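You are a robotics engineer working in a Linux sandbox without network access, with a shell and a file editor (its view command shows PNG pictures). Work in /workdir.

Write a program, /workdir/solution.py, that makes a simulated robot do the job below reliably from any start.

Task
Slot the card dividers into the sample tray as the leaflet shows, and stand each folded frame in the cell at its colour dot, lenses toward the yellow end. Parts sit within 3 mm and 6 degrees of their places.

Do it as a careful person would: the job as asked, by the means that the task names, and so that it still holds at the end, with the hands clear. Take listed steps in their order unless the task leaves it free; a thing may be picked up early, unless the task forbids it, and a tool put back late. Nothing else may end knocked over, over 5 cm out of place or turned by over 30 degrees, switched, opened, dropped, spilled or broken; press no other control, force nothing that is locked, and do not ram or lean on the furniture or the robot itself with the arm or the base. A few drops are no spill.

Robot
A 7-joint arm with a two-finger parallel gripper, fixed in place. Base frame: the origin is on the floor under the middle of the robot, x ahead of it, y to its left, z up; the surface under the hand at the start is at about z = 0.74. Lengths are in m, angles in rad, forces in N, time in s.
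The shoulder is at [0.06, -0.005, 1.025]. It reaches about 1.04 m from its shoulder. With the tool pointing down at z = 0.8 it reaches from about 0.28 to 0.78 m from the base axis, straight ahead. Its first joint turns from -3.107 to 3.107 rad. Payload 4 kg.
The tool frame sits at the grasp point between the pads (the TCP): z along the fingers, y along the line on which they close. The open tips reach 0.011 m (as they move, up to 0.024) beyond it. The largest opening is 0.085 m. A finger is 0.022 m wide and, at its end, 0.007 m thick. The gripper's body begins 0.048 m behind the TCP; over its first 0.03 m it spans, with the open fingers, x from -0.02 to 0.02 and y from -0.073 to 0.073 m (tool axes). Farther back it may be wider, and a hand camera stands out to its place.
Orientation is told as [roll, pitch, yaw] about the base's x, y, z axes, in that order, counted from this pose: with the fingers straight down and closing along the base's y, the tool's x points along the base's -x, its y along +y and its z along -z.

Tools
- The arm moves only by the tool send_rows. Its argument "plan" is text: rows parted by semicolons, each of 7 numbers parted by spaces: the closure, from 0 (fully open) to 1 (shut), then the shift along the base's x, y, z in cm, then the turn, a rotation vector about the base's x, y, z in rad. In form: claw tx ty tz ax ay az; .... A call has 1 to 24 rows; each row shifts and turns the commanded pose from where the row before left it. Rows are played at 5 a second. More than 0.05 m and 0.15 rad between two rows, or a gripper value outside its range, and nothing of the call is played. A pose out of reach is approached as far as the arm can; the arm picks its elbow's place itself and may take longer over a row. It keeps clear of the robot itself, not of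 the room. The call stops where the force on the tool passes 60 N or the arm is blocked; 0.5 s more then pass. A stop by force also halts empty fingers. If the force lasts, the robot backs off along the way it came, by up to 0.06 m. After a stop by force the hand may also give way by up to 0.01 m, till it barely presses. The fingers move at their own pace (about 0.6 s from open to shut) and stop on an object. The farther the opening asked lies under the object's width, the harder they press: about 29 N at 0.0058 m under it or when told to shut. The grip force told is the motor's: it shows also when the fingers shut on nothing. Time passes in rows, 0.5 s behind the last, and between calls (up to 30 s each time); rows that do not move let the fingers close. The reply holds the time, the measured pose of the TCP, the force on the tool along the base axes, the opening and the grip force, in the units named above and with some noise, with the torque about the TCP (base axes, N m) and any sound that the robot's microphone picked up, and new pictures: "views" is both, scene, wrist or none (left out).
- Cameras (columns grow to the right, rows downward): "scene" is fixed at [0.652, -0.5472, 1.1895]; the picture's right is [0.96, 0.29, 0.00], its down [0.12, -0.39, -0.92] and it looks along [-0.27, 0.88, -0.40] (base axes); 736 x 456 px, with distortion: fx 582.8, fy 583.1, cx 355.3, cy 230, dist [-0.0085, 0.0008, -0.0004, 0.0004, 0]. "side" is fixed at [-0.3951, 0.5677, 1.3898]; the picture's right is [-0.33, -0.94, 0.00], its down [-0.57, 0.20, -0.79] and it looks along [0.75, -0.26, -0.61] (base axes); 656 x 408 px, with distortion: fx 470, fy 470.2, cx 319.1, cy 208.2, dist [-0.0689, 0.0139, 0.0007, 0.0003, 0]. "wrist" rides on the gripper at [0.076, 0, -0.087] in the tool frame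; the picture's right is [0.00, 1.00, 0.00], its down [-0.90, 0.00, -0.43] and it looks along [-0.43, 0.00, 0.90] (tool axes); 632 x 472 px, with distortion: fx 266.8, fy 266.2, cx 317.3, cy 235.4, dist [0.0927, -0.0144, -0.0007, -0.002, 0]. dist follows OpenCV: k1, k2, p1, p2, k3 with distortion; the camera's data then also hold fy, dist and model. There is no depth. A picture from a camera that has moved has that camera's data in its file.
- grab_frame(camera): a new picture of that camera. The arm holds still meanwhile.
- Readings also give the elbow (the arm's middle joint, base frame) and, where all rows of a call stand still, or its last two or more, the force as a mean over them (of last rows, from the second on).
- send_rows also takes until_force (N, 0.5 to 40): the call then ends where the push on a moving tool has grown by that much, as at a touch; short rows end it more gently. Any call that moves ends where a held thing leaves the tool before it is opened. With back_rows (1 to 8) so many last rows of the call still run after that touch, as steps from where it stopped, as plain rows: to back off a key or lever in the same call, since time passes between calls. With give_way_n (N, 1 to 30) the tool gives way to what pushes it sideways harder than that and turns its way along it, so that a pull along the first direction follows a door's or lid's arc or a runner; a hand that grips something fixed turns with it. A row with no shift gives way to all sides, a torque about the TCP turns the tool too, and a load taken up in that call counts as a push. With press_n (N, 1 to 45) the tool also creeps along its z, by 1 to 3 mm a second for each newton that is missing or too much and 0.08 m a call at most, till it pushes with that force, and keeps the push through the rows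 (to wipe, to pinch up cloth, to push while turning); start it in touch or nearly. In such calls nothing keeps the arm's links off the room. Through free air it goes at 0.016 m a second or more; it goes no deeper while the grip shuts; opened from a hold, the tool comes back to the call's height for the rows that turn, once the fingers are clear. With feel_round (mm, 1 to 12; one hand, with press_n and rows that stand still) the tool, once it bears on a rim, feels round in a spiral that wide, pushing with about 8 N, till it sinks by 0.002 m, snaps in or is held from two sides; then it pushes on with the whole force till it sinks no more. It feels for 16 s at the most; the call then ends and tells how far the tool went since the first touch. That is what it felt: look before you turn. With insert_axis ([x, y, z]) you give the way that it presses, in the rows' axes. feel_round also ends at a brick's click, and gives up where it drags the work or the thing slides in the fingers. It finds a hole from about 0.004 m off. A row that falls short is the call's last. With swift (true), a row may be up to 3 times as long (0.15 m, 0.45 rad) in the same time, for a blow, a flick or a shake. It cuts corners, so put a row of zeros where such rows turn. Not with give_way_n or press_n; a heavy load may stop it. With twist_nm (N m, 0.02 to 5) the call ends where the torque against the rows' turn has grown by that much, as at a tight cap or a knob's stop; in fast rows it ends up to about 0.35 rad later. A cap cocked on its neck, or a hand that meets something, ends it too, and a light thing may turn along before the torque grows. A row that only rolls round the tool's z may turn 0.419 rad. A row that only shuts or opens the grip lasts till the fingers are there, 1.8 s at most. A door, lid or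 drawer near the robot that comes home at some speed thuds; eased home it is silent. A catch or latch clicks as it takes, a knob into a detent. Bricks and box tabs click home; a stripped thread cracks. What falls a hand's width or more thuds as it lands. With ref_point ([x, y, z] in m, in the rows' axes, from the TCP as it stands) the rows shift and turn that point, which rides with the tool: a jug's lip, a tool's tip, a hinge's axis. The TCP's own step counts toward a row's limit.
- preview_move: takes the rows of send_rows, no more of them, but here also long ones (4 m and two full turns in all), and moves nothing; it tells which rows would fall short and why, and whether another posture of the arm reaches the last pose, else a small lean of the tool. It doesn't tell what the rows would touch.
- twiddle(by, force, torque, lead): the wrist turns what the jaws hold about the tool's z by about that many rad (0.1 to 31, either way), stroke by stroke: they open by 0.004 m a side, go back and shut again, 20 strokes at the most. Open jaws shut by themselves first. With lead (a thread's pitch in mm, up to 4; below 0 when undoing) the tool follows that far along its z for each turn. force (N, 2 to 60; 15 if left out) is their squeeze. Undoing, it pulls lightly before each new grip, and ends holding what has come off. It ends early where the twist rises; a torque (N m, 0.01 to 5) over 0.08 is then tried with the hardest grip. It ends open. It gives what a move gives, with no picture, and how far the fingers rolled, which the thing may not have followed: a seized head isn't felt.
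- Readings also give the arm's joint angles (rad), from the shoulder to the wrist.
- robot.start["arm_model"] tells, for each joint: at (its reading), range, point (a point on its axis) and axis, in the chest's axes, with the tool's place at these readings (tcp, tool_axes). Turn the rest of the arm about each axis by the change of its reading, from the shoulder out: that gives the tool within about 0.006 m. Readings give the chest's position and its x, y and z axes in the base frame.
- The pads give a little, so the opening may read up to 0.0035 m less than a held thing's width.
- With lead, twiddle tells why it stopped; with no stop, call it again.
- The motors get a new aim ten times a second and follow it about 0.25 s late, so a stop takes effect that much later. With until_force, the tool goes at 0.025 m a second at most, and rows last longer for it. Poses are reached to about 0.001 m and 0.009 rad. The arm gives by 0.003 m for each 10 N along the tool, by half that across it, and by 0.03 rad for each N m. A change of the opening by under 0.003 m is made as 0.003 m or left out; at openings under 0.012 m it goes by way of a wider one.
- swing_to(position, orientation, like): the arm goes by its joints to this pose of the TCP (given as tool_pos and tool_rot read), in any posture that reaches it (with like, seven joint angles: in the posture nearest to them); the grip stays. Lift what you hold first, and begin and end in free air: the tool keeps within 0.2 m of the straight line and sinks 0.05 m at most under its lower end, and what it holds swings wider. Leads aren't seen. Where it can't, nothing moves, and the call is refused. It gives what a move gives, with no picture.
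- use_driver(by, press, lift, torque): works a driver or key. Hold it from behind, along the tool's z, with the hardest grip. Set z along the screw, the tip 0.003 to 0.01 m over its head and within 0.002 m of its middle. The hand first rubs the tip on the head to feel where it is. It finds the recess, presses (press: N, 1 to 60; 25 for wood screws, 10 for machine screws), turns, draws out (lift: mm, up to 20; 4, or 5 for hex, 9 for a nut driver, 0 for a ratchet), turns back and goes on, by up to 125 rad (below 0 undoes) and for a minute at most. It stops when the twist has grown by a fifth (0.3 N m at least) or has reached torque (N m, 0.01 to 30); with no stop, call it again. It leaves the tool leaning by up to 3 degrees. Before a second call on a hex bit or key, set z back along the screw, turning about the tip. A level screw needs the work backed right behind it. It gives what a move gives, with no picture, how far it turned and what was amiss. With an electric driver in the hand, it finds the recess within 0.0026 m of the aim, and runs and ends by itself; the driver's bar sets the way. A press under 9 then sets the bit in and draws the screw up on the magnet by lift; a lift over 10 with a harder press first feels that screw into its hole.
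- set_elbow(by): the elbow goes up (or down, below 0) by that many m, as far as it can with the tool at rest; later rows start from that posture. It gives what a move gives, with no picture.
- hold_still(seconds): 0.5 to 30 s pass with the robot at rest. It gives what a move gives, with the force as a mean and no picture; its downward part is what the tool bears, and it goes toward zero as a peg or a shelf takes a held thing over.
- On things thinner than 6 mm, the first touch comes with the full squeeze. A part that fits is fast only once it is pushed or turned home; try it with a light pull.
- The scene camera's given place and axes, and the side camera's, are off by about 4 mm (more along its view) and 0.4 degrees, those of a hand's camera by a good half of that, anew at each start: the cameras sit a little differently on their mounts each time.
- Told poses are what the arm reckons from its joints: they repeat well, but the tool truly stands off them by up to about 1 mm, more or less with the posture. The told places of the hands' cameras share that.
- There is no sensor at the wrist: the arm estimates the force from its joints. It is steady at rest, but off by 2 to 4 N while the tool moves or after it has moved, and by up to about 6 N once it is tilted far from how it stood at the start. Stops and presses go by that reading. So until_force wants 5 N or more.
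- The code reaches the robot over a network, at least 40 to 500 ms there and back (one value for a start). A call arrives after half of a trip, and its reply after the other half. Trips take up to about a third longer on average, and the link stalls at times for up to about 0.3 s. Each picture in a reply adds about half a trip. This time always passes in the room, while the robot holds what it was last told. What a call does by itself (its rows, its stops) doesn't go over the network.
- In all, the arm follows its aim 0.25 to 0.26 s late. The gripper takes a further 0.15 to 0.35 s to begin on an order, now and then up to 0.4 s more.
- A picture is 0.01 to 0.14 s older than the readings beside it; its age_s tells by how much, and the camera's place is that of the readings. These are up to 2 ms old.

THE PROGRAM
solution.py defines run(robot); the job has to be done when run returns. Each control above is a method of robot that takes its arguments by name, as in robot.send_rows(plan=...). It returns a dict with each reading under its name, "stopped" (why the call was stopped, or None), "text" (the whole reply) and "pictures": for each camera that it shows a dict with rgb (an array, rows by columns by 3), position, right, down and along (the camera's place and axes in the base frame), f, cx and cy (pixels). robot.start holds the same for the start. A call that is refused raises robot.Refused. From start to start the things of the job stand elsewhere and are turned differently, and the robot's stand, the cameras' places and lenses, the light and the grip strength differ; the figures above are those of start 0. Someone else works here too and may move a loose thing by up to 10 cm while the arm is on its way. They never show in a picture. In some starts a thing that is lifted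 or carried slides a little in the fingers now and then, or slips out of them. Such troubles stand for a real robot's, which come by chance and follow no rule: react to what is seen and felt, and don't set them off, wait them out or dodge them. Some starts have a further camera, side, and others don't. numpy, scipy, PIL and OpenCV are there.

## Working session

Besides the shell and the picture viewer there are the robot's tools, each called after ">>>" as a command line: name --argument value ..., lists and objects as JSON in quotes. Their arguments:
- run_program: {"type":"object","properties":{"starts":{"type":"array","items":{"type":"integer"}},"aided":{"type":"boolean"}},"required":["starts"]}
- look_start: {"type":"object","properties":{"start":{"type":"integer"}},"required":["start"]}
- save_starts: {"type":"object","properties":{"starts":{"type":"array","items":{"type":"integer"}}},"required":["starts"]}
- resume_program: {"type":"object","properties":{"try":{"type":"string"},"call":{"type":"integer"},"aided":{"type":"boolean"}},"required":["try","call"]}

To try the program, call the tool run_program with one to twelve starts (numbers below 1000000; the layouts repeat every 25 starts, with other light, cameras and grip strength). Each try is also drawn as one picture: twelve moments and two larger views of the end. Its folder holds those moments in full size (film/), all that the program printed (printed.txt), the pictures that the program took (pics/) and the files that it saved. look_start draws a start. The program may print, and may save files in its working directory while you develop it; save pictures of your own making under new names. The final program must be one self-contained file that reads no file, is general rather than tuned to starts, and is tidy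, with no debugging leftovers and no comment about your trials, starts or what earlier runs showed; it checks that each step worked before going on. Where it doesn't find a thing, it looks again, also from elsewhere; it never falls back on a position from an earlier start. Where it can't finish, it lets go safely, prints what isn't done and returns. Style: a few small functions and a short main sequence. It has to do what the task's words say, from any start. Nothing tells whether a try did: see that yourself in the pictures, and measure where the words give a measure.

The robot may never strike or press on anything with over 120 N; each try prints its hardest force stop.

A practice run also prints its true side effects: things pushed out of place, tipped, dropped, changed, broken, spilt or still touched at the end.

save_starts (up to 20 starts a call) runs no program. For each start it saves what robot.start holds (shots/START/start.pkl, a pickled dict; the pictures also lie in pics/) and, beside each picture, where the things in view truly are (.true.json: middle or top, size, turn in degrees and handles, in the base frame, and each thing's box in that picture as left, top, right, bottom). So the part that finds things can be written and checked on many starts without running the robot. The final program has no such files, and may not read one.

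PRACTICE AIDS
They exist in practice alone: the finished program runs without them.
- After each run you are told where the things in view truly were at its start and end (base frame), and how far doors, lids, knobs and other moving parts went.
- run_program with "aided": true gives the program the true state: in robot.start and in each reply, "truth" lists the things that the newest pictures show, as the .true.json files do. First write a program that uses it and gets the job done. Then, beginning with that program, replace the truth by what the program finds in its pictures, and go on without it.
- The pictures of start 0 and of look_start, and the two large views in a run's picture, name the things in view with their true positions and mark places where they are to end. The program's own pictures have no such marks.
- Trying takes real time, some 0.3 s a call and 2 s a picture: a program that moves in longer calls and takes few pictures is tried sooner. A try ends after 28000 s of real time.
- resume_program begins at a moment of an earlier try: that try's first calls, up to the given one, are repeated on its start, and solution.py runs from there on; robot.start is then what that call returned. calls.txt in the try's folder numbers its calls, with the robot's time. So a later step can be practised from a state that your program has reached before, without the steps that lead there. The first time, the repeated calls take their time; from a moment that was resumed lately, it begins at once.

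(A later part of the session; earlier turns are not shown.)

>>> run_program --starts '[110,119,138,200,201,203,205,206]' --aided true

```text
start 110: the program ran to its end; ended at 557 s after 352 calls; force stops 0; side effects: none; picture: runs/042_start110/film.png
truly, at the start (base frame, m): sample tray middle [0.556, -0.029, 0.75], turned -88.0 degrees; long card divider middle [0.345, -0.019, 0.758], turned -103.0 degrees; long card divider middle [0.382, -0.028, 0.758], turned -103.0 degrees; short card divider middle [0.638, 0.326, 0.758], turned -19.0 degrees; short card divider middle [0.627, 0.292, 0.758], turned -19.0 degrees; short card divider middle [0.615, 0.258, 0.758], turned -19.0 degrees; short card divider middle [0.603, 0.224, 0.758], turned -19.0 degrees; short card divider middle [0.592, 0.19, 0.758], turned -19.0 degrees; sample frame middle [0.655, -0.351, 0.761], turned 174.0 degrees; sample frame middle [0.378, -0.268, 0.761], turned -151.0 degrees; sample frame middle [0.731, -0.471, 0.761], turned -119.0 degrees; sample frame middle [0.506, -0.496, 0.761], turned 76.0 degrees; sample frame middle [0.684, -0.273, 0.761], turned -164.0 degrees; sample frame middle [0.479, -0.37, 0.761], turned -163.0 degrees; long divider holder middle [0.364, -0.024, 0.746], turned -103.0 degrees; right temple middle [0.682, -0.279, 0.766], turned to 0.0 degrees (shut 0.0, open 90.0)
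truly, at the end (base frame, m): sample tray middle [0.556, -0.03, 0.75], turned -88.0 degrees; long card divider middle [0.488, -0.035, 0.758], turned 92.0 degrees; long card divider middle [0.637, -0.031, 0.758], turned 92.0 degrees; short card divider middle [0.56, 0.066, 0.758], turned 2.0 degrees; short card divider middle [0.561, 0.017, 0.758], turned 2.0 degrees; short card divider middle [0.562, -0.033, 0.758], turned 2.0 degrees; short card divider middle [0.564, -0.083, 0.758], turned 2.0 degrees; short card divider middle [0.565, -0.132, 0.758], turned 2.0 degrees; sample frame middle [0.559, 0.098, 0.765], turned -178.0 degrees; sample frame middle [0.561, 0.048, 0.765], turned -178.0 degrees; sample frame middle [0.563, -0.001, 0.765], turned -178.0 degrees; sample frame middle [0.564, -0.051, 0.765], turned -178.0 degrees; sample frame middle [0.564, -0.1, 0.765], turned -178.0 degrees; sample frame middle [0.566, -0.15, 0.765], turned -178.0 degrees; left temple middle [0.568, -0.115, 0.77], turned to 8.0 degrees (shut 8.0, open 90.0); right temple middle [0.561, -0.105, 0.77], turned to 0.0 degrees (shut 0.0, open 90.0)
truly, parts that move: right temple turns from 0 (shut) to 90 (open) degrees: 0 at the start, 0 to 0 on the way, 0 at the end; left temple turns from 8 (shut) to 90 (open) degrees: 8 at the start, 8 to 8 on the way, 8 at the end
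245 57 STAGE brown frame
again [] dots True pics 81 calls 352 time 556.6

start 119: the program ran to its end; ended at 924 s after 450 calls; force stops 0; side effects: none; picture: runs/042_start119/film.png
truly, at the start (base frame, m): sample tray middle [0.587, 0.464, 0.75], turned -54.0 degrees; long card divider middle [0.433, 0.307, 0.758], turned -38.0 degrees; long card divider middle [0.457, 0.337, 0.758], turned -38.0 degrees; short card divider middle [0.255, 0.672, 0.758], turned 43.0 degrees; short card divider middle [0.28, 0.646, 0.758], turned 43.0 degrees; short card divider middle [0.304, 0.62, 0.758], turned 43.0 degrees; short card divider middle [0.329, 0.593, 0.758], turned 43.0 degrees; short card divider middle [0.354, 0.567, 0.758], turned 43.0 degrees; sample frame middle [0.744, 0.315, 0.761], turned -122.0 degrees; sample frame middle [0.629, 0.189, 0.761], turned 46.0 degrees; sample frame middle [0.892, 0.14, 0.761], turned -24.0 degrees; sample frame middle [0.746, -0.006, 0.761], turned -35.0 degrees; sample frame middle [0.779, 0.247, 0.761], turned 36.0 degrees; sample frame middle [0.68, 0.128, 0.761], turned 67.0 degrees; left temple middle [0.616, 0.197, 0.766], turned to 8.0 degrees (shut 8.0, open 90.0); right temple middle [0.627, 0.195, 0.766], turned to 0.0 degrees (shut 0.0, open 90.0)
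truly, at the end (base frame, m): sample tray middle [0.587, 0.466, 0.75], turned -54.0 degrees; long card divider middle [0.654, 0.511, 0.758], turned 126.0 degrees; long card divider middle [0.535, 0.423, 0.758], turned -54.0 degrees; short card divider middle [0.536, 0.547, 0.758], turned 36.0 degrees; short card divider middle [0.566, 0.507, 0.758], turned 36.0 degrees; short card divider middle [0.595, 0.467, 0.758], turned 36.0 degrees; short card divider middle [0.624, 0.427, 0.758], turned 36.0 degrees; short card divider middle [0.653, 0.388, 0.758], turned 36.0 degrees; sample frame middle [0.517, 0.573, 0.765], turned -144.0 degrees; sample frame middle [0.547, 0.532, 0.765], turned -143.0 degrees; sample frame middle [0.576, 0.492, 0.765], turned -143.0 degrees; sample frame middle [0.606, 0.453, 0.765], turned -143.0 degrees; sample frame middle [0.635, 0.413, 0.765], turned -143.0 degrees; sample frame middle [0.665, 0.373, 0.765], turned -143.0 degrees; left temple middle [0.646, 0.403, 0.77], turned to 8.0 degrees (shut 8.0, open 90.0); right temple middle [0.635, 0.406, 0.77], turned to 0.0 degrees (shut 0.0, open 90.0)
truly, parts that move: left temple turns from 8 (shut) to 90 (open) degrees: 8 at the start, 8 to 8 on the way, 8 at the end; right temple turns from 0 (shut) to 90 (open) degrees: 0 at the start, 0 to 0.3 on the way, 0 at the end; left temple turns from 8 (shut) to 90 (open) degrees: 8 at the start, 8 to 8 on the way, 8 at the end; left temple turns from 8 (shut) to 90 (open) degrees: 8 at the start, 8 to 8 on the way, 8 at the end; right temple turns from 0 (shut) to 90 (open) degrees: 0 at the start, 0 to 0 on the way, 0 at the end; right temple turns from 0 (shut) to 90 (open) degrees: 0 at the start, 0 to 0 on the way, 0 at the end
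59 20 FOUND 0.96 760 [  -1   73   27    0   -3 -180]  [ 1.41 -0.14 -1.51] yaw 0.1 tilt 3/3
59 20 TAKE x 0 roll 15 d 12[0.71 0.77 0.79 1.49 0.06 0.26]
91 25 HOME long divider 1 True
287 65 STAGE brown frame
293 66 TROUBLE stage/set_down/touch something was in the way
335 73 STAGE pink frame
403 84 STAGE brown frame
again ['long divider 1', 'brown frame'] dots True pics 96 calls 450 time 923.5

start 138: the program ran to its end; ended at 726 s after 355 calls; force stops 0; side effects: none; picture: runs/042_start138/film.png
truly, at the start (base frame, m): sample tray middle [0.416, 0.476, 0.75], turned -35.0 degrees; long card divider middle [0.215, 0.333, 0.758], turned -52.0 degrees; long card divider middle [0.245, 0.356, 0.758], turned -52.0 degrees; short card divider middle [0.117, 0.771, 0.758], turned 41.0 degrees; short card divider middle [0.141, 0.744, 0.758], turned 41.0 degrees; short card divider middle [0.165, 0.717, 0.758], turned 41.0 degrees; short card divider middle [0.189, 0.69, 0.758], turned 41.0 degrees; short card divider middle [0.213, 0.663, 0.758], turned 41.0 degrees; sample frame middle [0.693, 0.249, 0.761], turned 107.0 degrees; sample frame middle [0.444, 0.181, 0.761], turned -139.0 degrees; sample frame middle [0.757, 0.15, 0.761], turned -116.0 degrees; sample frame middle [0.562, 0.095, 0.761], turned -169.0 degrees; sample frame middle [0.594, 0.313, 0.761], turned 25.0 degrees; sample frame middle [0.472, 0.148, 0.761], turned -128.0 degrees; long divider holder middle [0.23, 0.345, 0.746], turned -52.0 degrees; right temple middle [0.445, 0.175, 0.766], turned to 0.0 degrees (shut 0.0, open 90.0)
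truly, at the end (base frame, m): sample tray middle [0.417, 0.476, 0.75], turned -35.0 degrees; long card divider middle [0.465, 0.54, 0.758], turned 145.0 degrees; long card divider middle [0.38, 0.418, 0.758], turned 145.0 degrees; short card divider middle [0.504, 0.422, 0.758], turned 55.0 degrees; short card divider middle [0.463, 0.451, 0.758], turned 55.0 degrees; short card divider middle [0.423, 0.479, 0.758], turned 55.0 degrees; short card divider middle [0.382, 0.507, 0.758], turned 55.0 degrees; short card divider middle [0.342, 0.536, 0.758], turned 55.0 degrees; sample frame middle [0.316, 0.555, 0.765], turned -125.0 degrees; sample frame middle [0.356, 0.526, 0.765], turned -125.0 degrees; sample frame middle [0.396, 0.497, 0.765], turned -125.0 degrees; sample frame middle [0.438, 0.47, 0.765], turned -125.0 degrees; sample frame middle [0.479, 0.441, 0.765], turned -124.0 degrees; sample frame middle [0.519, 0.412, 0.765], turned -125.0 degrees; left temple middle [0.493, 0.435, 0.77], turned to 8.0 degrees (shut 8.0, open 90.0); right temple middle [0.481, 0.435, 0.77], turned to 0.0 degrees (shut 0.0, open 90.0)
truly, parts that move: right temple turns from 0 (shut) to 90 (open) degrees: 0 at the start, 0 to 0 on the way, 0 at the end; left temple turns from 8 (shut) to 90 (open) degrees: 8 at the start, 8 to 8 on the way, 8 at the end
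129 34 TROUBLE lift it slipped out of the fingers
138 38 FOUND 0.94 268 [-349   49   20   -5    0 -104]  [ 0.79  2.43 -1.45] yaw 0.6 tilt 5/1
138 38 TAKE x 0 roll 0 d 12[ 1.42  0.73  0.79 -0.7  -0.01 -0.09]
172 43 HOME short divider 3 True
again ['short divider 3'] dots True pics 84 calls 355 time 726.0

start 200: the program ran to its end; ended at 581 s after 349 calls; force stops 0; side effects: none; picture: runs/042_start200/film.png
truly, at the start (base frame, m): sample tray middle [0.417, 0.396, 0.75], turned -42.0 degrees; long card divider middle [0.225, 0.283, 0.758], turned -41.0 degrees; long card divider middle [0.25, 0.312, 0.758], turned -41.0 degrees; short card divider middle [0.122, 0.648, 0.758], turned 45.0 degrees; short card divider middle [0.147, 0.623, 0.758], turned 45.0 degrees; short card divider middle [0.173, 0.597, 0.758], turned 45.0 degrees; short card divider middle [0.198, 0.572, 0.758], turned 45.0 degrees; short card divider middle [0.224, 0.547, 0.758], turned 45.0 degrees; sample frame middle [0.668, 0.261, 0.761], turned -145.0 degrees; sample frame middle [0.433, 0.104, 0.761], turned -148.0 degrees; sample frame middle [0.694, 0.167, 0.761], turned -138.0 degrees; sample frame middle [0.611, -0.003, 0.761], turned -158.0 degrees; sample frame middle [0.534, 0.228, 0.761], turned 52.0 degrees; sample frame middle [0.558, 0.125, 0.761], turned -142.0 degrees; long divider holder middle [0.237, 0.297, 0.746], turned -41.0 degrees; steel test ball middle [0.046, 0.461, 0.752], turned -80.0 degrees
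truly, at the end (base frame, m): sample tray middle [0.417, 0.396, 0.75], turned -42.0 degrees; long card divider middle [0.473, 0.453, 0.758], turned 138.0 degrees; long card divider middle [0.373, 0.344, 0.758], turned 138.0 degrees; short card divider middle [0.497, 0.332, 0.758], turned 48.0 degrees; short card divider middle [0.459, 0.365, 0.758], turned 48.0 degrees; short card divider middle [0.423, 0.398, 0.758], turned 48.0 degrees; short card divider middle [0.387, 0.431, 0.758], turned 48.0 degrees; short card divider middle [0.35, 0.465, 0.758], turned 48.0 degrees; sample frame middle [0.328, 0.487, 0.765], turned -132.0 degrees; sample frame middle [0.364, 0.453, 0.765], turned -132.0 degrees; sample frame middle [0.399, 0.42, 0.765], turned -133.0 degrees; sample frame middle [0.437, 0.386, 0.765], turned -132.0 degrees; sample frame middle [0.473, 0.353, 0.765], turned -132.0 degrees; sample frame middle [0.509, 0.319, 0.765], turned -131.0 degrees; left temple middle [0.486, 0.345, 0.77], turned to 8.0 degrees (shut 8.0, open 90.0); right temple middle [0.511, 0.312, 0.77], turned to 0.0 degrees (shut 0.0, open 90.0)
truly, parts that move: left temple turns from 8 (shut) to 90 (open) degrees: 8 at the start, 8 to 8 on the way, 8 at the end; right temple turns from 0 (shut) to 90 (open) degrees: 0 at the start, 0 to 0 on the way, 0 at the end
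again ['green frame'] dots True pics 79 calls 349 time 581.1

start 201: the program ran to its end; ended at 618 s after 347 calls; force stops 0; side effects: none; picture: runs/042_start201/film.png
truly, at the start (base frame, m): sample tray middle [0.499, 0.384, 0.75], turned -58.0 degrees; long card divider middle [0.298, 0.269, 0.758], turned -39.0 degrees; long card divider middle [0.322, 0.299, 0.758], turned -39.0 degrees; short card divider middle [0.215, 0.669, 0.758], turned 79.0 degrees; short card divider middle [0.25, 0.662, 0.758], turned 79.0 degrees; short card divider middle [0.285, 0.655, 0.758], turned 79.0 degrees; short card divider middle [0.32, 0.648, 0.758], turned 79.0 degrees; short card divider middle [0.356, 0.64, 0.758], turned 79.0 degrees; sample frame middle [0.713, 0.211, 0.761], turned -137.0 degrees; sample frame middle [0.533, 0.103, 0.761], turned 53.0 degrees; sample frame middle [0.823, 0.147, 0.761], turned 117.0 degrees; sample frame middle [0.767, 0.07, 0.761], turned -29.0 degrees; sample frame middle [0.687, 0.271, 0.761], turned 34.0 degrees; sample frame middle [0.619, 0.075, 0.761], turned -130.0 degrees; steel test ball middle [0.129, 0.499, 0.752], turned -48.0 degrees; odds tin middle [0.129, 0.499, 0.749], turned -48.0 degrees
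truly, at the end (base frame, m): sample tray middle [0.5, 0.384, 0.75], turned -58.0 degrees; long card divider middle [0.569, 0.424, 0.758], turned -58.0 degrees; long card divider middle [0.443, 0.346, 0.758], turned -58.0 degrees; short card divider middle [0.559, 0.301, 0.758], turned 32.0 degrees; short card divider middle [0.532, 0.343, 0.758], turned 32.0 degrees; short card divider middle [0.507, 0.385, 0.758], turned 32.0 degrees; short card divider middle [0.48, 0.427, 0.758], turned 32.0 degrees; short card divider middle [0.454, 0.469, 0.758], turned 32.0 degrees; sample frame middle [0.438, 0.496, 0.765], turned -148.0 degrees; sample frame middle [0.465, 0.454, 0.765], turned -148.0 degrees; sample frame middle [0.49, 0.412, 0.765], turned -148.0 degrees; sample frame middle [0.517, 0.37, 0.765], turned -148.0 degrees; sample frame middle [0.543, 0.329, 0.765], turned -148.0 degrees; sample frame middle [0.569, 0.286, 0.765], turned -147.0 degrees; left temple middle [0.554, 0.318, 0.77], turned to 8.0 degrees (shut 8.0, open 90.0); right temple middle [0.569, 0.28, 0.77], turned to 0.0 degrees (shut 0.0, open 90.0)
truly, parts that move: right temple turns from 0 (shut) to 90 (open) degrees: 0 at the start, 0 to 0 on the way, 0 at the end; left temple turns from 8 (shut) to 90 (open) degrees: 8 at the start, 8 to 8 on the way, 8 at the end; right temple turns from 0 (shut) to 90 (open) degrees: 0 at the start, 0 to 0 on the way, 0 at the end; right temple turns from 0 (shut) to 90 (open) degrees: 0 at the start, 0 to 0 on the way, 0 at the end
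235 57 STAGE brown frame
again [] dots True pics 81 calls 347 time 617.5

start 203: the program ran to its end; ended at 705 s after 392 calls; force stops 0; side effects: none; picture: runs/042_start203/film.png
truly, at the start (base frame, m): sample tray middle [0.49, 0.378, 0.75], turned -59.0 degrees; long card divider middle [0.338, 0.23, 0.758], turned -43.0 degrees; long card divider middle [0.365, 0.257, 0.758], turned -43.0 degrees; short card divider middle [0.231, 0.65, 0.758], turned 13.0 degrees; short card divider middle [0.239, 0.615, 0.758], turned 13.0 degrees; short card divider middle [0.247, 0.58, 0.758], turned 13.0 degrees; short card divider middle [0.256, 0.545, 0.758], turned 13.0 degrees; short card divider middle [0.264, 0.51, 0.758], turned 13.0 degrees; sample frame middle [0.756, 0.172, 0.761], turned 41.0 degrees; sample frame middle [0.557, 0.075, 0.761], turned 50.0 degrees; sample frame middle [0.806, 0.067, 0.761], turned -29.0 degrees; sample frame middle [0.693, 0.003, 0.761], turned -151.0 degrees; sample frame middle [0.712, 0.294, 0.761], turned 35.0 degrees; sample frame middle [0.626, 0.029, 0.761], turned -144.0 degrees; long divider holder middle [0.351, 0.244, 0.746], turned -43.0 degrees; steel test ball middle [0.183, 0.383, 0.752], turned -27.0 degrees
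truly, at the end (base frame, m): sample tray middle [0.491, 0.378, 0.75], turned -59.0 degrees; long card divider middle [0.561, 0.417, 0.758], turned -59.0 degrees; long card divider middle [0.434, 0.34, 0.758], turned -59.0 degrees; short card divider middle [0.446, 0.463, 0.758], turned 31.0 degrees; short card divider middle [0.472, 0.421, 0.758], turned 31.0 degrees; short card divider middle [0.497, 0.378, 0.758], turned 31.0 degrees; short card divider middle [0.523, 0.336, 0.758], turned 31.0 degrees; short card divider middle [0.549, 0.293, 0.758], turned 31.0 degrees; sample frame middle [0.431, 0.49, 0.765], turned -148.0 degrees; sample frame middle [0.457, 0.447, 0.765], turned -147.0 degrees; sample frame middle [0.482, 0.405, 0.765], turned -149.0 degrees; sample frame middle [0.508, 0.362, 0.765], turned -149.0 degrees; sample frame middle [0.532, 0.32, 0.765], turned -148.0 degrees; sample frame middle [0.559, 0.277, 0.765], turned -149.0 degrees; left temple middle [0.543, 0.309, 0.77], turned to 8.0 degrees (shut 8.0, open 90.0); right temple middle [0.559, 0.271, 0.77], turned to 0.0 degrees (shut 0.0, open 90.0)
truly, parts that move: left temple turns from 8 (shut) to 90 (open) degrees: 8 at the start, 8 to 8 on the way, 8 at the end; right temple turns from 0 (shut) to 90 (open) degrees: 0 at the start, 0 to 0.2 on the way, 0 at the end
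125 34 TROUBLE lift it slipped out of the fingers
135 38 FOUND 0.95 449 [-300 -110   18    3   -1 -108]  [ 0.42 -1.44  0.07] yaw -0.4 tilt 3/0
135 38 TAKE x 0 roll 0 d 12[ 1.26  0.61  0.78 -1.02 -0.01  0.05]
163 43 HOME short divider 3 True
again ['short divider 3', 'black frame', 'red frame'] dots True pics 86 calls 392 time 704.7

start 205: the program ran to its end; ended at 33 s after 28 calls; force stops 0; side effects: none; picture: runs/042_start205/film.png
truly, at the start (base frame, m): sample tray middle [0.377, 0.348, 0.75], turned -43.0 degrees; long card divider middle [0.283, 0.193, 0.758], turned -42.0 degrees; long card divider middle [0.309, 0.221, 0.758], turned -42.0 degrees; short card divider middle [0.167, 0.656, 0.758], turned 12.0 degrees; short card divider middle [0.175, 0.62, 0.758], turned 12.0 degrees; short card divider middle [0.183, 0.585, 0.758], turned 12.0 degrees; short card divider middle [0.19, 0.55, 0.758], turned 12.0 degrees; short card divider middle [0.198, 0.515, 0.758], turned 12.0 degrees; sample frame middle [0.713, 0.354, 0.761], turned 44.0 degrees; sample frame middle [0.469, 0.089, 0.761], turned -130.0 degrees; sample frame middle [0.765, 0.052, 0.761], turned -126.0 degrees; sample frame middle [0.65, 0.138, 0.761], turned 120.0 degrees; sample frame middle [0.563, 0.218, 0.761], turned 47.0 degrees; sample frame middle [0.527, 0.036, 0.761], turned -121.0 degrees; steel test ball middle [0.084, 0.418, 0.752], turned -56.0 degrees; odds tin middle [0.084, 0.418, 0.749], turned -56.0 degrees
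truly, at the end (base frame, m): sample tray middle [0.377, 0.348, 0.75], turned -43.0 degrees; long card divider middle [0.283, 0.193, 0.758], turned -42.0 degrees; long card divider middle [0.309, 0.221, 0.758], turned -42.0 degrees; short card divider middle [0.167, 0.656, 0.758], turned 12.0 degrees; short card divider middle [0.175, 0.62, 0.758], turned 12.0 degrees; short card divider middle [0.183, 0.585, 0.758], turned 12.0 degrees; short card divider middle [0.19, 0.55, 0.758], turned 12.0 degrees; short card divider middle [0.198, 0.515, 0.758], turned 12.0 degrees; sample frame middle [0.713, 0.354, 0.761], turned 44.0 degrees; sample frame middle [0.469, 0.089, 0.761], turned -130.0 degrees; sample frame middle [0.765, 0.052, 0.761], turned -126.0 degrees; sample frame middle [0.65, 0.138, 0.761], turned 120.0 degrees; sample frame middle [0.563, 0.218, 0.761], turned 47.0 degrees; sample frame middle [0.527, 0.036, 0.761], turned -121.0 degrees; steel test ball middle [0.084, 0.418, 0.752], turned -56.0 degrees; odds tin middle [0.084, 0.418, 0.749], turned -56.0 degrees
truly, parts that move: left temple turns from 8 (shut) to 90 (open) degrees: 8 at the start, 8 to 8 on the way, 8 at the end; right temple turns from 0 (shut) to 90 (open) degrees: 0 at the start, 0 to 0 on the way, 0 at the end
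21 7 TROUBLE get_ready/locate/survey the arm did not get there
26 7 Not done: nothing is placed, as the tray was not made out.
again [] dots False pics 8 calls 26 time 33.1

start 206: the program ran to its end; ended at 605 s after 332 calls; force stops 0; side effects: none; picture: runs/042_start206/film.png
truly, at the start (base frame, m): sample tray middle [0.447, 0.312, 0.75], turned -43.0 degrees; long card divider middle [0.278, 0.175, 0.758], turned -40.0 degrees; long card divider middle [0.302, 0.204, 0.758], turned -40.0 degrees; short card divider middle [0.176, 0.561, 0.758], turned 54.0 degrees; short card divider middle [0.205, 0.54, 0.758], turned 54.0 degrees; short card divider middle [0.234, 0.519, 0.758], turned 54.0 degrees; short card divider middle [0.264, 0.498, 0.758], turned 54.0 degrees; short card divider middle [0.293, 0.477, 0.758], turned 54.0 degrees; sample frame middle [0.619, 0.082, 0.761], turned -133.0 degrees; sample frame middle [0.517, 0.104, 0.761], turned 37.0 degrees; sample frame middle [0.915, 0.129, 0.761], turned -33.0 degrees; sample frame middle [0.71, -0.033, 0.761], turned -113.0 degrees; sample frame middle [0.677, 0.228, 0.761], turned 24.0 degrees; sample frame middle [0.671, 0.032, 0.761], turned 39.0 degrees; left temple middle [0.505, 0.114, 0.766], turned to 8.0 degrees (shut 8.0, open 90.0); long divider holder middle [0.29, 0.189, 0.746], turned -40.0 degrees
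truly, at the end (base frame, m): sample tray middle [0.448, 0.312, 0.75], turned -43.0 degrees; long card divider middle [0.505, 0.369, 0.758], turned -43.0 degrees; long card divider middle [0.404, 0.26, 0.758], turned -43.0 degrees; short card divider middle [0.382, 0.382, 0.758], turned 47.0 degrees; short card divider middle [0.419, 0.348, 0.758], turned 47.0 degrees; short card divider middle [0.455, 0.314, 0.758], turned 47.0 degrees; short card divider middle [0.491, 0.281, 0.758], turned 47.0 degrees; short card divider middle [0.527, 0.247, 0.758], turned 47.0 degrees; sample frame middle [0.36, 0.404, 0.765], turned -133.0 degrees; sample frame middle [0.396, 0.37, 0.765], turned -133.0 degrees; sample frame middle [0.433, 0.337, 0.765], turned -133.0 degrees; sample frame middle [0.468, 0.303, 0.765], turned -133.0 degrees; sample frame middle [0.505, 0.268, 0.765], turned -132.0 degrees; sample frame middle [0.541, 0.235, 0.765], turned -132.0 degrees; left temple middle [0.518, 0.26, 0.77], turned to 8.0 degrees (shut 8.0, open 90.0); right temple middle [0.506, 0.262, 0.77], turned to 0.0 degrees (shut 0.0, open 90.0)
truly, parts that move: left temple turns from 8 (shut) to 90 (open) degrees: 8 at the start, 8 to 8 on the way, 8 at the end; right temple turns from 0 (shut) to 90 (open) degrees: 0 at the start, 0 to 0.2 on the way, 0 at the end; left temple turns from 8 (shut) to 90 (open) degrees: 8 at the start, 8 to 8 on the way, 8 at the end; left temple turns from 8 (shut) to 90 (open) degrees: 8 at the start, 8 to 8 on the way, 8 at the end; left temple turns from 8 (shut) to 90 (open) degrees: 8 at the start, 8 to 8 on the way, 8 at the end; left temple turns from 8 (shut) to 90 (open) degrees: 8 at the start, 8 to 8 on the way, 8 at the end
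21 8 SEARCH get_ready/locate 9 []
again [] dots True pics 78 calls 332 time 605.0
```

```bash
cd /workdir && ls runs | tail -12 && cat runs/042_start205/log.txt | head -80 && cat runs/042_start205/calls.txt | head -40
```

```text
041_start110
041_start119
041_start138
041_start24
042_start110
042_start119
042_start138
042_start200
042_start201
042_start203
042_start205
042_start206
21 7 get_ready/locate/survey z 341.1 F [2.1, 1.3, 2.0] w 85.2 stopped in row 5: the arm was blocked (arm near the robot's body); the commanded pose is now the measured one 
21 7 PRINT TROUBLE get_ready/locate/survey the arm did not get there
26 7 PRINT Not done: nothing is placed, as the tray was not made out.
1 1.3 s send_rows
2 2.6 s swing_to
3 4.0 s send_rows
4 10.2 s send_rows
5 12.0 s send_rows
6 12.1 s grab_frame
7 13.8 s send_rows
8 13.9 s grab_frame
9 16.3 s send_rows
10 16.4 s grab_frame
11 18.2 s send_rows
12 18.3 s grab_frame
13 20.0 s send_rows
14 20.1 s grab_frame
15 22.6 s send_rows
16 22.7 s grab_frame
17 24.4 s send_rows
18 24.5 s grab_frame
19 26.1 s send_rows
20 26.2 s grab_frame
21 28.1 s send_rows
22 29.6 s send_rows
23 30.5 s send_rows
24 31.4 s send_rows
25 32.2 s send_rows
26 33.1 s send_rows
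```

```bash
cd /workdir && cat src/e_arm.py src/z_main.py
```

```text
# ---------------------------------------------------------------- the arm

SHOULDER = np.array([0.06, 0.0, 1.025])
WRIST = np.array([0, 0, 0.3095])    # the wrist's centre in the hand frame
NEAREST, REACH = 0.28, 0.72         # from the shoulder to the wrist
STROKE = 85.1 * MM
CRUISE, SURVEY_HEIGHT = TABLE + 0.12, TABLE + 0.34
SAFE_RADIUS = 0.62                  # from the shoulder's axis; the leaflet stands beyond it
ROUGH = np.array([1.2, 1.2, 1.2, 12, 12, 12]) * MM
FINE = np.array([0.7, 0.7, 1.2, 12, 12, 12]) * MM


def polar(T):
    """A hand pose as azimuth, radius, height, the wrist's turn from its middle, pitch and roll."""
    x, y, z = T[:3, 3] - [*SHOULDER[:2], 0]
    roll, pitch, yaw = Rotation.from_matrix(T[:3, :3]).as_euler("xyz")
    wrist = apply(T, WRIST) - SHOULDER
    azimuth = np.arctan2(y, x)
    aside = wrap(np.arctan2(wrist[1], wrist[0]) - azimuth)
    return np.array([azimuth, np.hypot(x, y), z, wrap(yaw - azimuth - aside + np.pi) + aside, pitch, roll])


def from_polar(azimuth, radius, z, turn, pitch=0.0, roll=0.0):
    x, y = SHOULDER[:2] + radius * np.array([np.cos(azimuth), np.sin(azimuth)])
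    return pose(x, y, z, azimuth + turn - np.pi, pitch, roll)


def stretch(T):
    return norm(apply(T, WRIST) - SHOULDER)


def effort(T):
    """How awkward a hand pose is: too far or too near, or near the end of the wrist's turn."""
    return 100 * max(0, stretch(T) - REACH, NEAREST - stretch(T)) + (polar(T)[3] / np.pi) ** 6


def leaned(T, depth=0.0):
    """The hand pose, leaned outward about a point that deep under the TCP just far enough to be in reach."""
    pivot = apply(T, np.array([0, 0, -depth]))
    axis = unit(np.cross(pivot - SHOULDER, [0, 0, 1]))
    for angle in np.radians(range(45)):
        lean = pose(*pivot) @ step_pose(np.r_[0, 0, 0, axis * angle]) @ pose(*-pivot) @ T
        if stretch(lean) <= REACH:
            break
    return lean


class Arm:
    """Moves the hand; keeps the commanded pose, the newest readings, and where it took and last held a thing."""

    def __init__(self, robot):
        self.robot, self.readings = robot, robot.start
        self.aim, self.claw, self.mount = self.hand, 0.0, MOUNT
        self.taken_at = self.held_at = None

    @property
    def hand(self):
        roll, pitch, yaw = self.readings["tool_rot"]
        return pose(*self.readings["tool_pos"], yaw, pitch, roll)

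    @property
    def width(self):
        return self.readings["grip_width"]

    def play(self, poses, **options):
        """Plays one row for each pose; tells whether the last one was reached."""
        for first in range(0, len(poses), 24):
            rows = []
            for T in poses[first:first + 24]:
                turn = Rotation.from_matrix(T[:3, :3] @ self.aim[:3, :3].T).as_rotvec()
                rows.append(" ".join(f"{v:.5f}" for v in (self.claw, *100 * (T - self.aim)[:3, 3], *turn)))
                self.aim = T
            self.readings = self.robot.send_rows(plan="; ".join(rows), **options)
            short = self.readings["stopped"] or (abs(pose_step(inv(self.aim) @ self.hand)) > 8 * ROUGH).any()
            if short:
                self.aim = self.hand
            if self.taken_at is not None:
                self.held_at = self.hand
                if self.width < 1 * MM or "left the tool" in str(short):
                    self.taken_at = None
                    raise Trouble("it slipped out of the fingers")
            if short:
                return False
        return True

    def line(self, *stops, step=0.03, **options):
        """Moves straight from pose to pose."""
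        poses = [self.aim]
        for T in stops:
            start, whole = poses[-1], pose_step(inv(poses[-1]) @ T)
            count = int(max(norm(whole[:3]) / step, norm(whole[3:]) / 0.12)) + 1
            poses += [start @ step_pose(whole * (k + 1) / count) for k in range(count)]
        return self.play(poses[1:], **options)

    def feel(self, *stops):
        """Moves gently from pose to pose, and stops at a touch."""
        return self.line(*stops, step=4 * MM, until_force=7)

    def touch(self, T):
        """Moves gently to a pose where the fingers, or what they hold, may just bear on something."""
        if not self.feel(pose(*4 * MM * unit((self.aim - T)[:3, 3])) @ T):
            raise Trouble("something was in the way")
        self.line(T)

    def lift(self, by):
        self.line(leaned(raised(self.aim, by)))

    def arc(self, *stops):
        """Moves round the shoulder through the poses, turning the wrist the way that its joint allows."""
        poses, start = [], polar(self.aim)
        for end in map(polar, stops):
            change = abs(end - start)
            length = norm([change[0] * max(start[1], end[1]), change[1], change[2]])
            count = int(max(length / 0.04, (change[0] + change[3:].sum()) / 0.14)) + 1
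            poses += [from_polar(*p) for p in np.linspace(start, end, count + 1)[1:]]
            start = end
        if not self.play(poses):
            raise Trouble("the arm did not get there")

    def travel(self, T):
        """Goes to a pose over the things on the bench, and on the near side of the leaflet."""
        start, end = polar(self.aim), polar(T)
        z, radius, way = max(start[2], end[2]), min(start[1], end[1], SAFE_RADIUS), []
        if norm((T - self.aim)[:3, 3]) > 0.13 or norm((end - start)[3:]) > 0.6:
            way = [from_polar(azimuth, radius, max(z, CRUISE), turn) for azimuth, _, _, turn, _, _ in (start, end)]
            z = CRUISE
        up, down = (leaned(raised(P, max(0, z - P[2, 3]))) for P in (self.aim, T))
        self.arc(up, *way, down, leaned(T))

    def trim(self, T, tolerance=ROUGH):
        """Moves to a pose in free air, and takes out what the arm is off by."""
        self.line(T)
        for _ in range(6):
            off = pose_step(inv(T) @ self.hand)
            if (abs(off) > 8 * ROUGH).any():
                raise Trouble("the arm did not get there")
            if (abs(off) < tolerance).all():
                return
            self.line(self.aim @ step_pose(-0.7 * off))

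    def unwind(self):
        """Swings by the joints, high over the bench, into the posture with the elbow up."""
        self.lift(SURVEY_HEIGHT - self.aim[2, 3])
        azimuth = polar(self.hand)[0]
        T = from_polar(azimuth, 0.5, SURVEY_HEIGHT, np.pi / 2)
        self.readings = self.robot.swing_to(
            position=T[:3, 3].tolist(), orientation=[0, 0, yaw_of(T)], like=[azimuth, 0.5, 0, 1.3, 0, 1.3, np.pi / 2])
        self.aim = self.hand

    def open_to(self, width):
        self.claw, self.taken_at = 1 - width / STROKE, None
        self.play([self.aim])

    def grip(self, thinnest, thickest):
        """Shuts the fingers, and checks that what they hold is as thick as it should be."""
        before = self.width
        self.open_to(0)
        if not thinnest < self.width < thickest:
            self.open_to(before)
            raise Trouble("the fingers missed it")
        self.taken_at = self.held_at = self.aim

    def release(self):
        """Opens the fingers a little, and draws them out."""
        self.open_to(self.width + 5 * MM)
        self.line(leaned(self.aim @ pose(z=0.045)))

    def back_off(self):
        """Puts a held thing back where it came from, takes the hand up, and rights a wrist that has bent over."""
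        with suppress(Trouble):
            if self.taken_at is not None:
                self.travel(raised(self.taken_at, 0.05))
                self.feel(self.taken_at)
                self.release()
        self.lift(max(0.02, CRUISE - self.aim[2, 3]))
        if self.readings["joint angles"][5] < 0 and self.taken_at is None:
            azimuth, _, _, turn, _, _ = polar(self.aim)
            with suppress(Trouble):
                self.travel(from_polar(azimuth, 0.5, SURVEY_HEIGHT, turn))
            self.unwind()

    def look(self):
        return View(self.robot.grab_frame(camera="wrist")["pictures"]["wrist"], self.mount, self.width)


# ---------------------------------------------------------------- the job

def attempt(arm, step):
    """Runs a step; gives its result, or else backs off and gives what went wrong."""
    try:
        return step(), None
    except (Trouble, arm.robot.Refused) as trouble:
        with suppress(Trouble, arm.robot.Refused):
            arm.back_off()
        return None, str(trouble)


def place(arm, parts):
    """Moves the parts in turn until each is seen at its place; gives the reasons for those that never are."""
    undone = dict.fromkeys(parts)
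    for _ in range(6):
        for part in list(undone):
            undone[part] = attempt(arm, part.move)[1] or "it does not sit at its place"
            if attempt(arm, part.is_home)[0]:
                del undone[part]
    return undone


def run(robot):
    arm = Arm(robot)
    bench = Bench(arm)
    if all(attempt(arm, bench.get_ready)[1] for _ in range(3)):
        print("Not done: nothing is placed, as the tray was not made out.")
        return
    frames = [Frame(bench, colour, index) for index, colour in enumerate(bench.dots)]
    undone = {}
    for parts in [[divider] for divider in dividers(bench)] + [frames]:
        undone |= dict.fromkeys(parts, "it has to wait for a divider") if undone else place(arm, parts)
    if not undone:
        undone = place(arm, [frame for frame in frames if not attempt(arm, frame.is_home)[0]])
    attempt(arm, lambda: arm.lift(0.1))
    for part, reason in undone.items():
        print(f"Not done: {part.name}: {reason}.")
```

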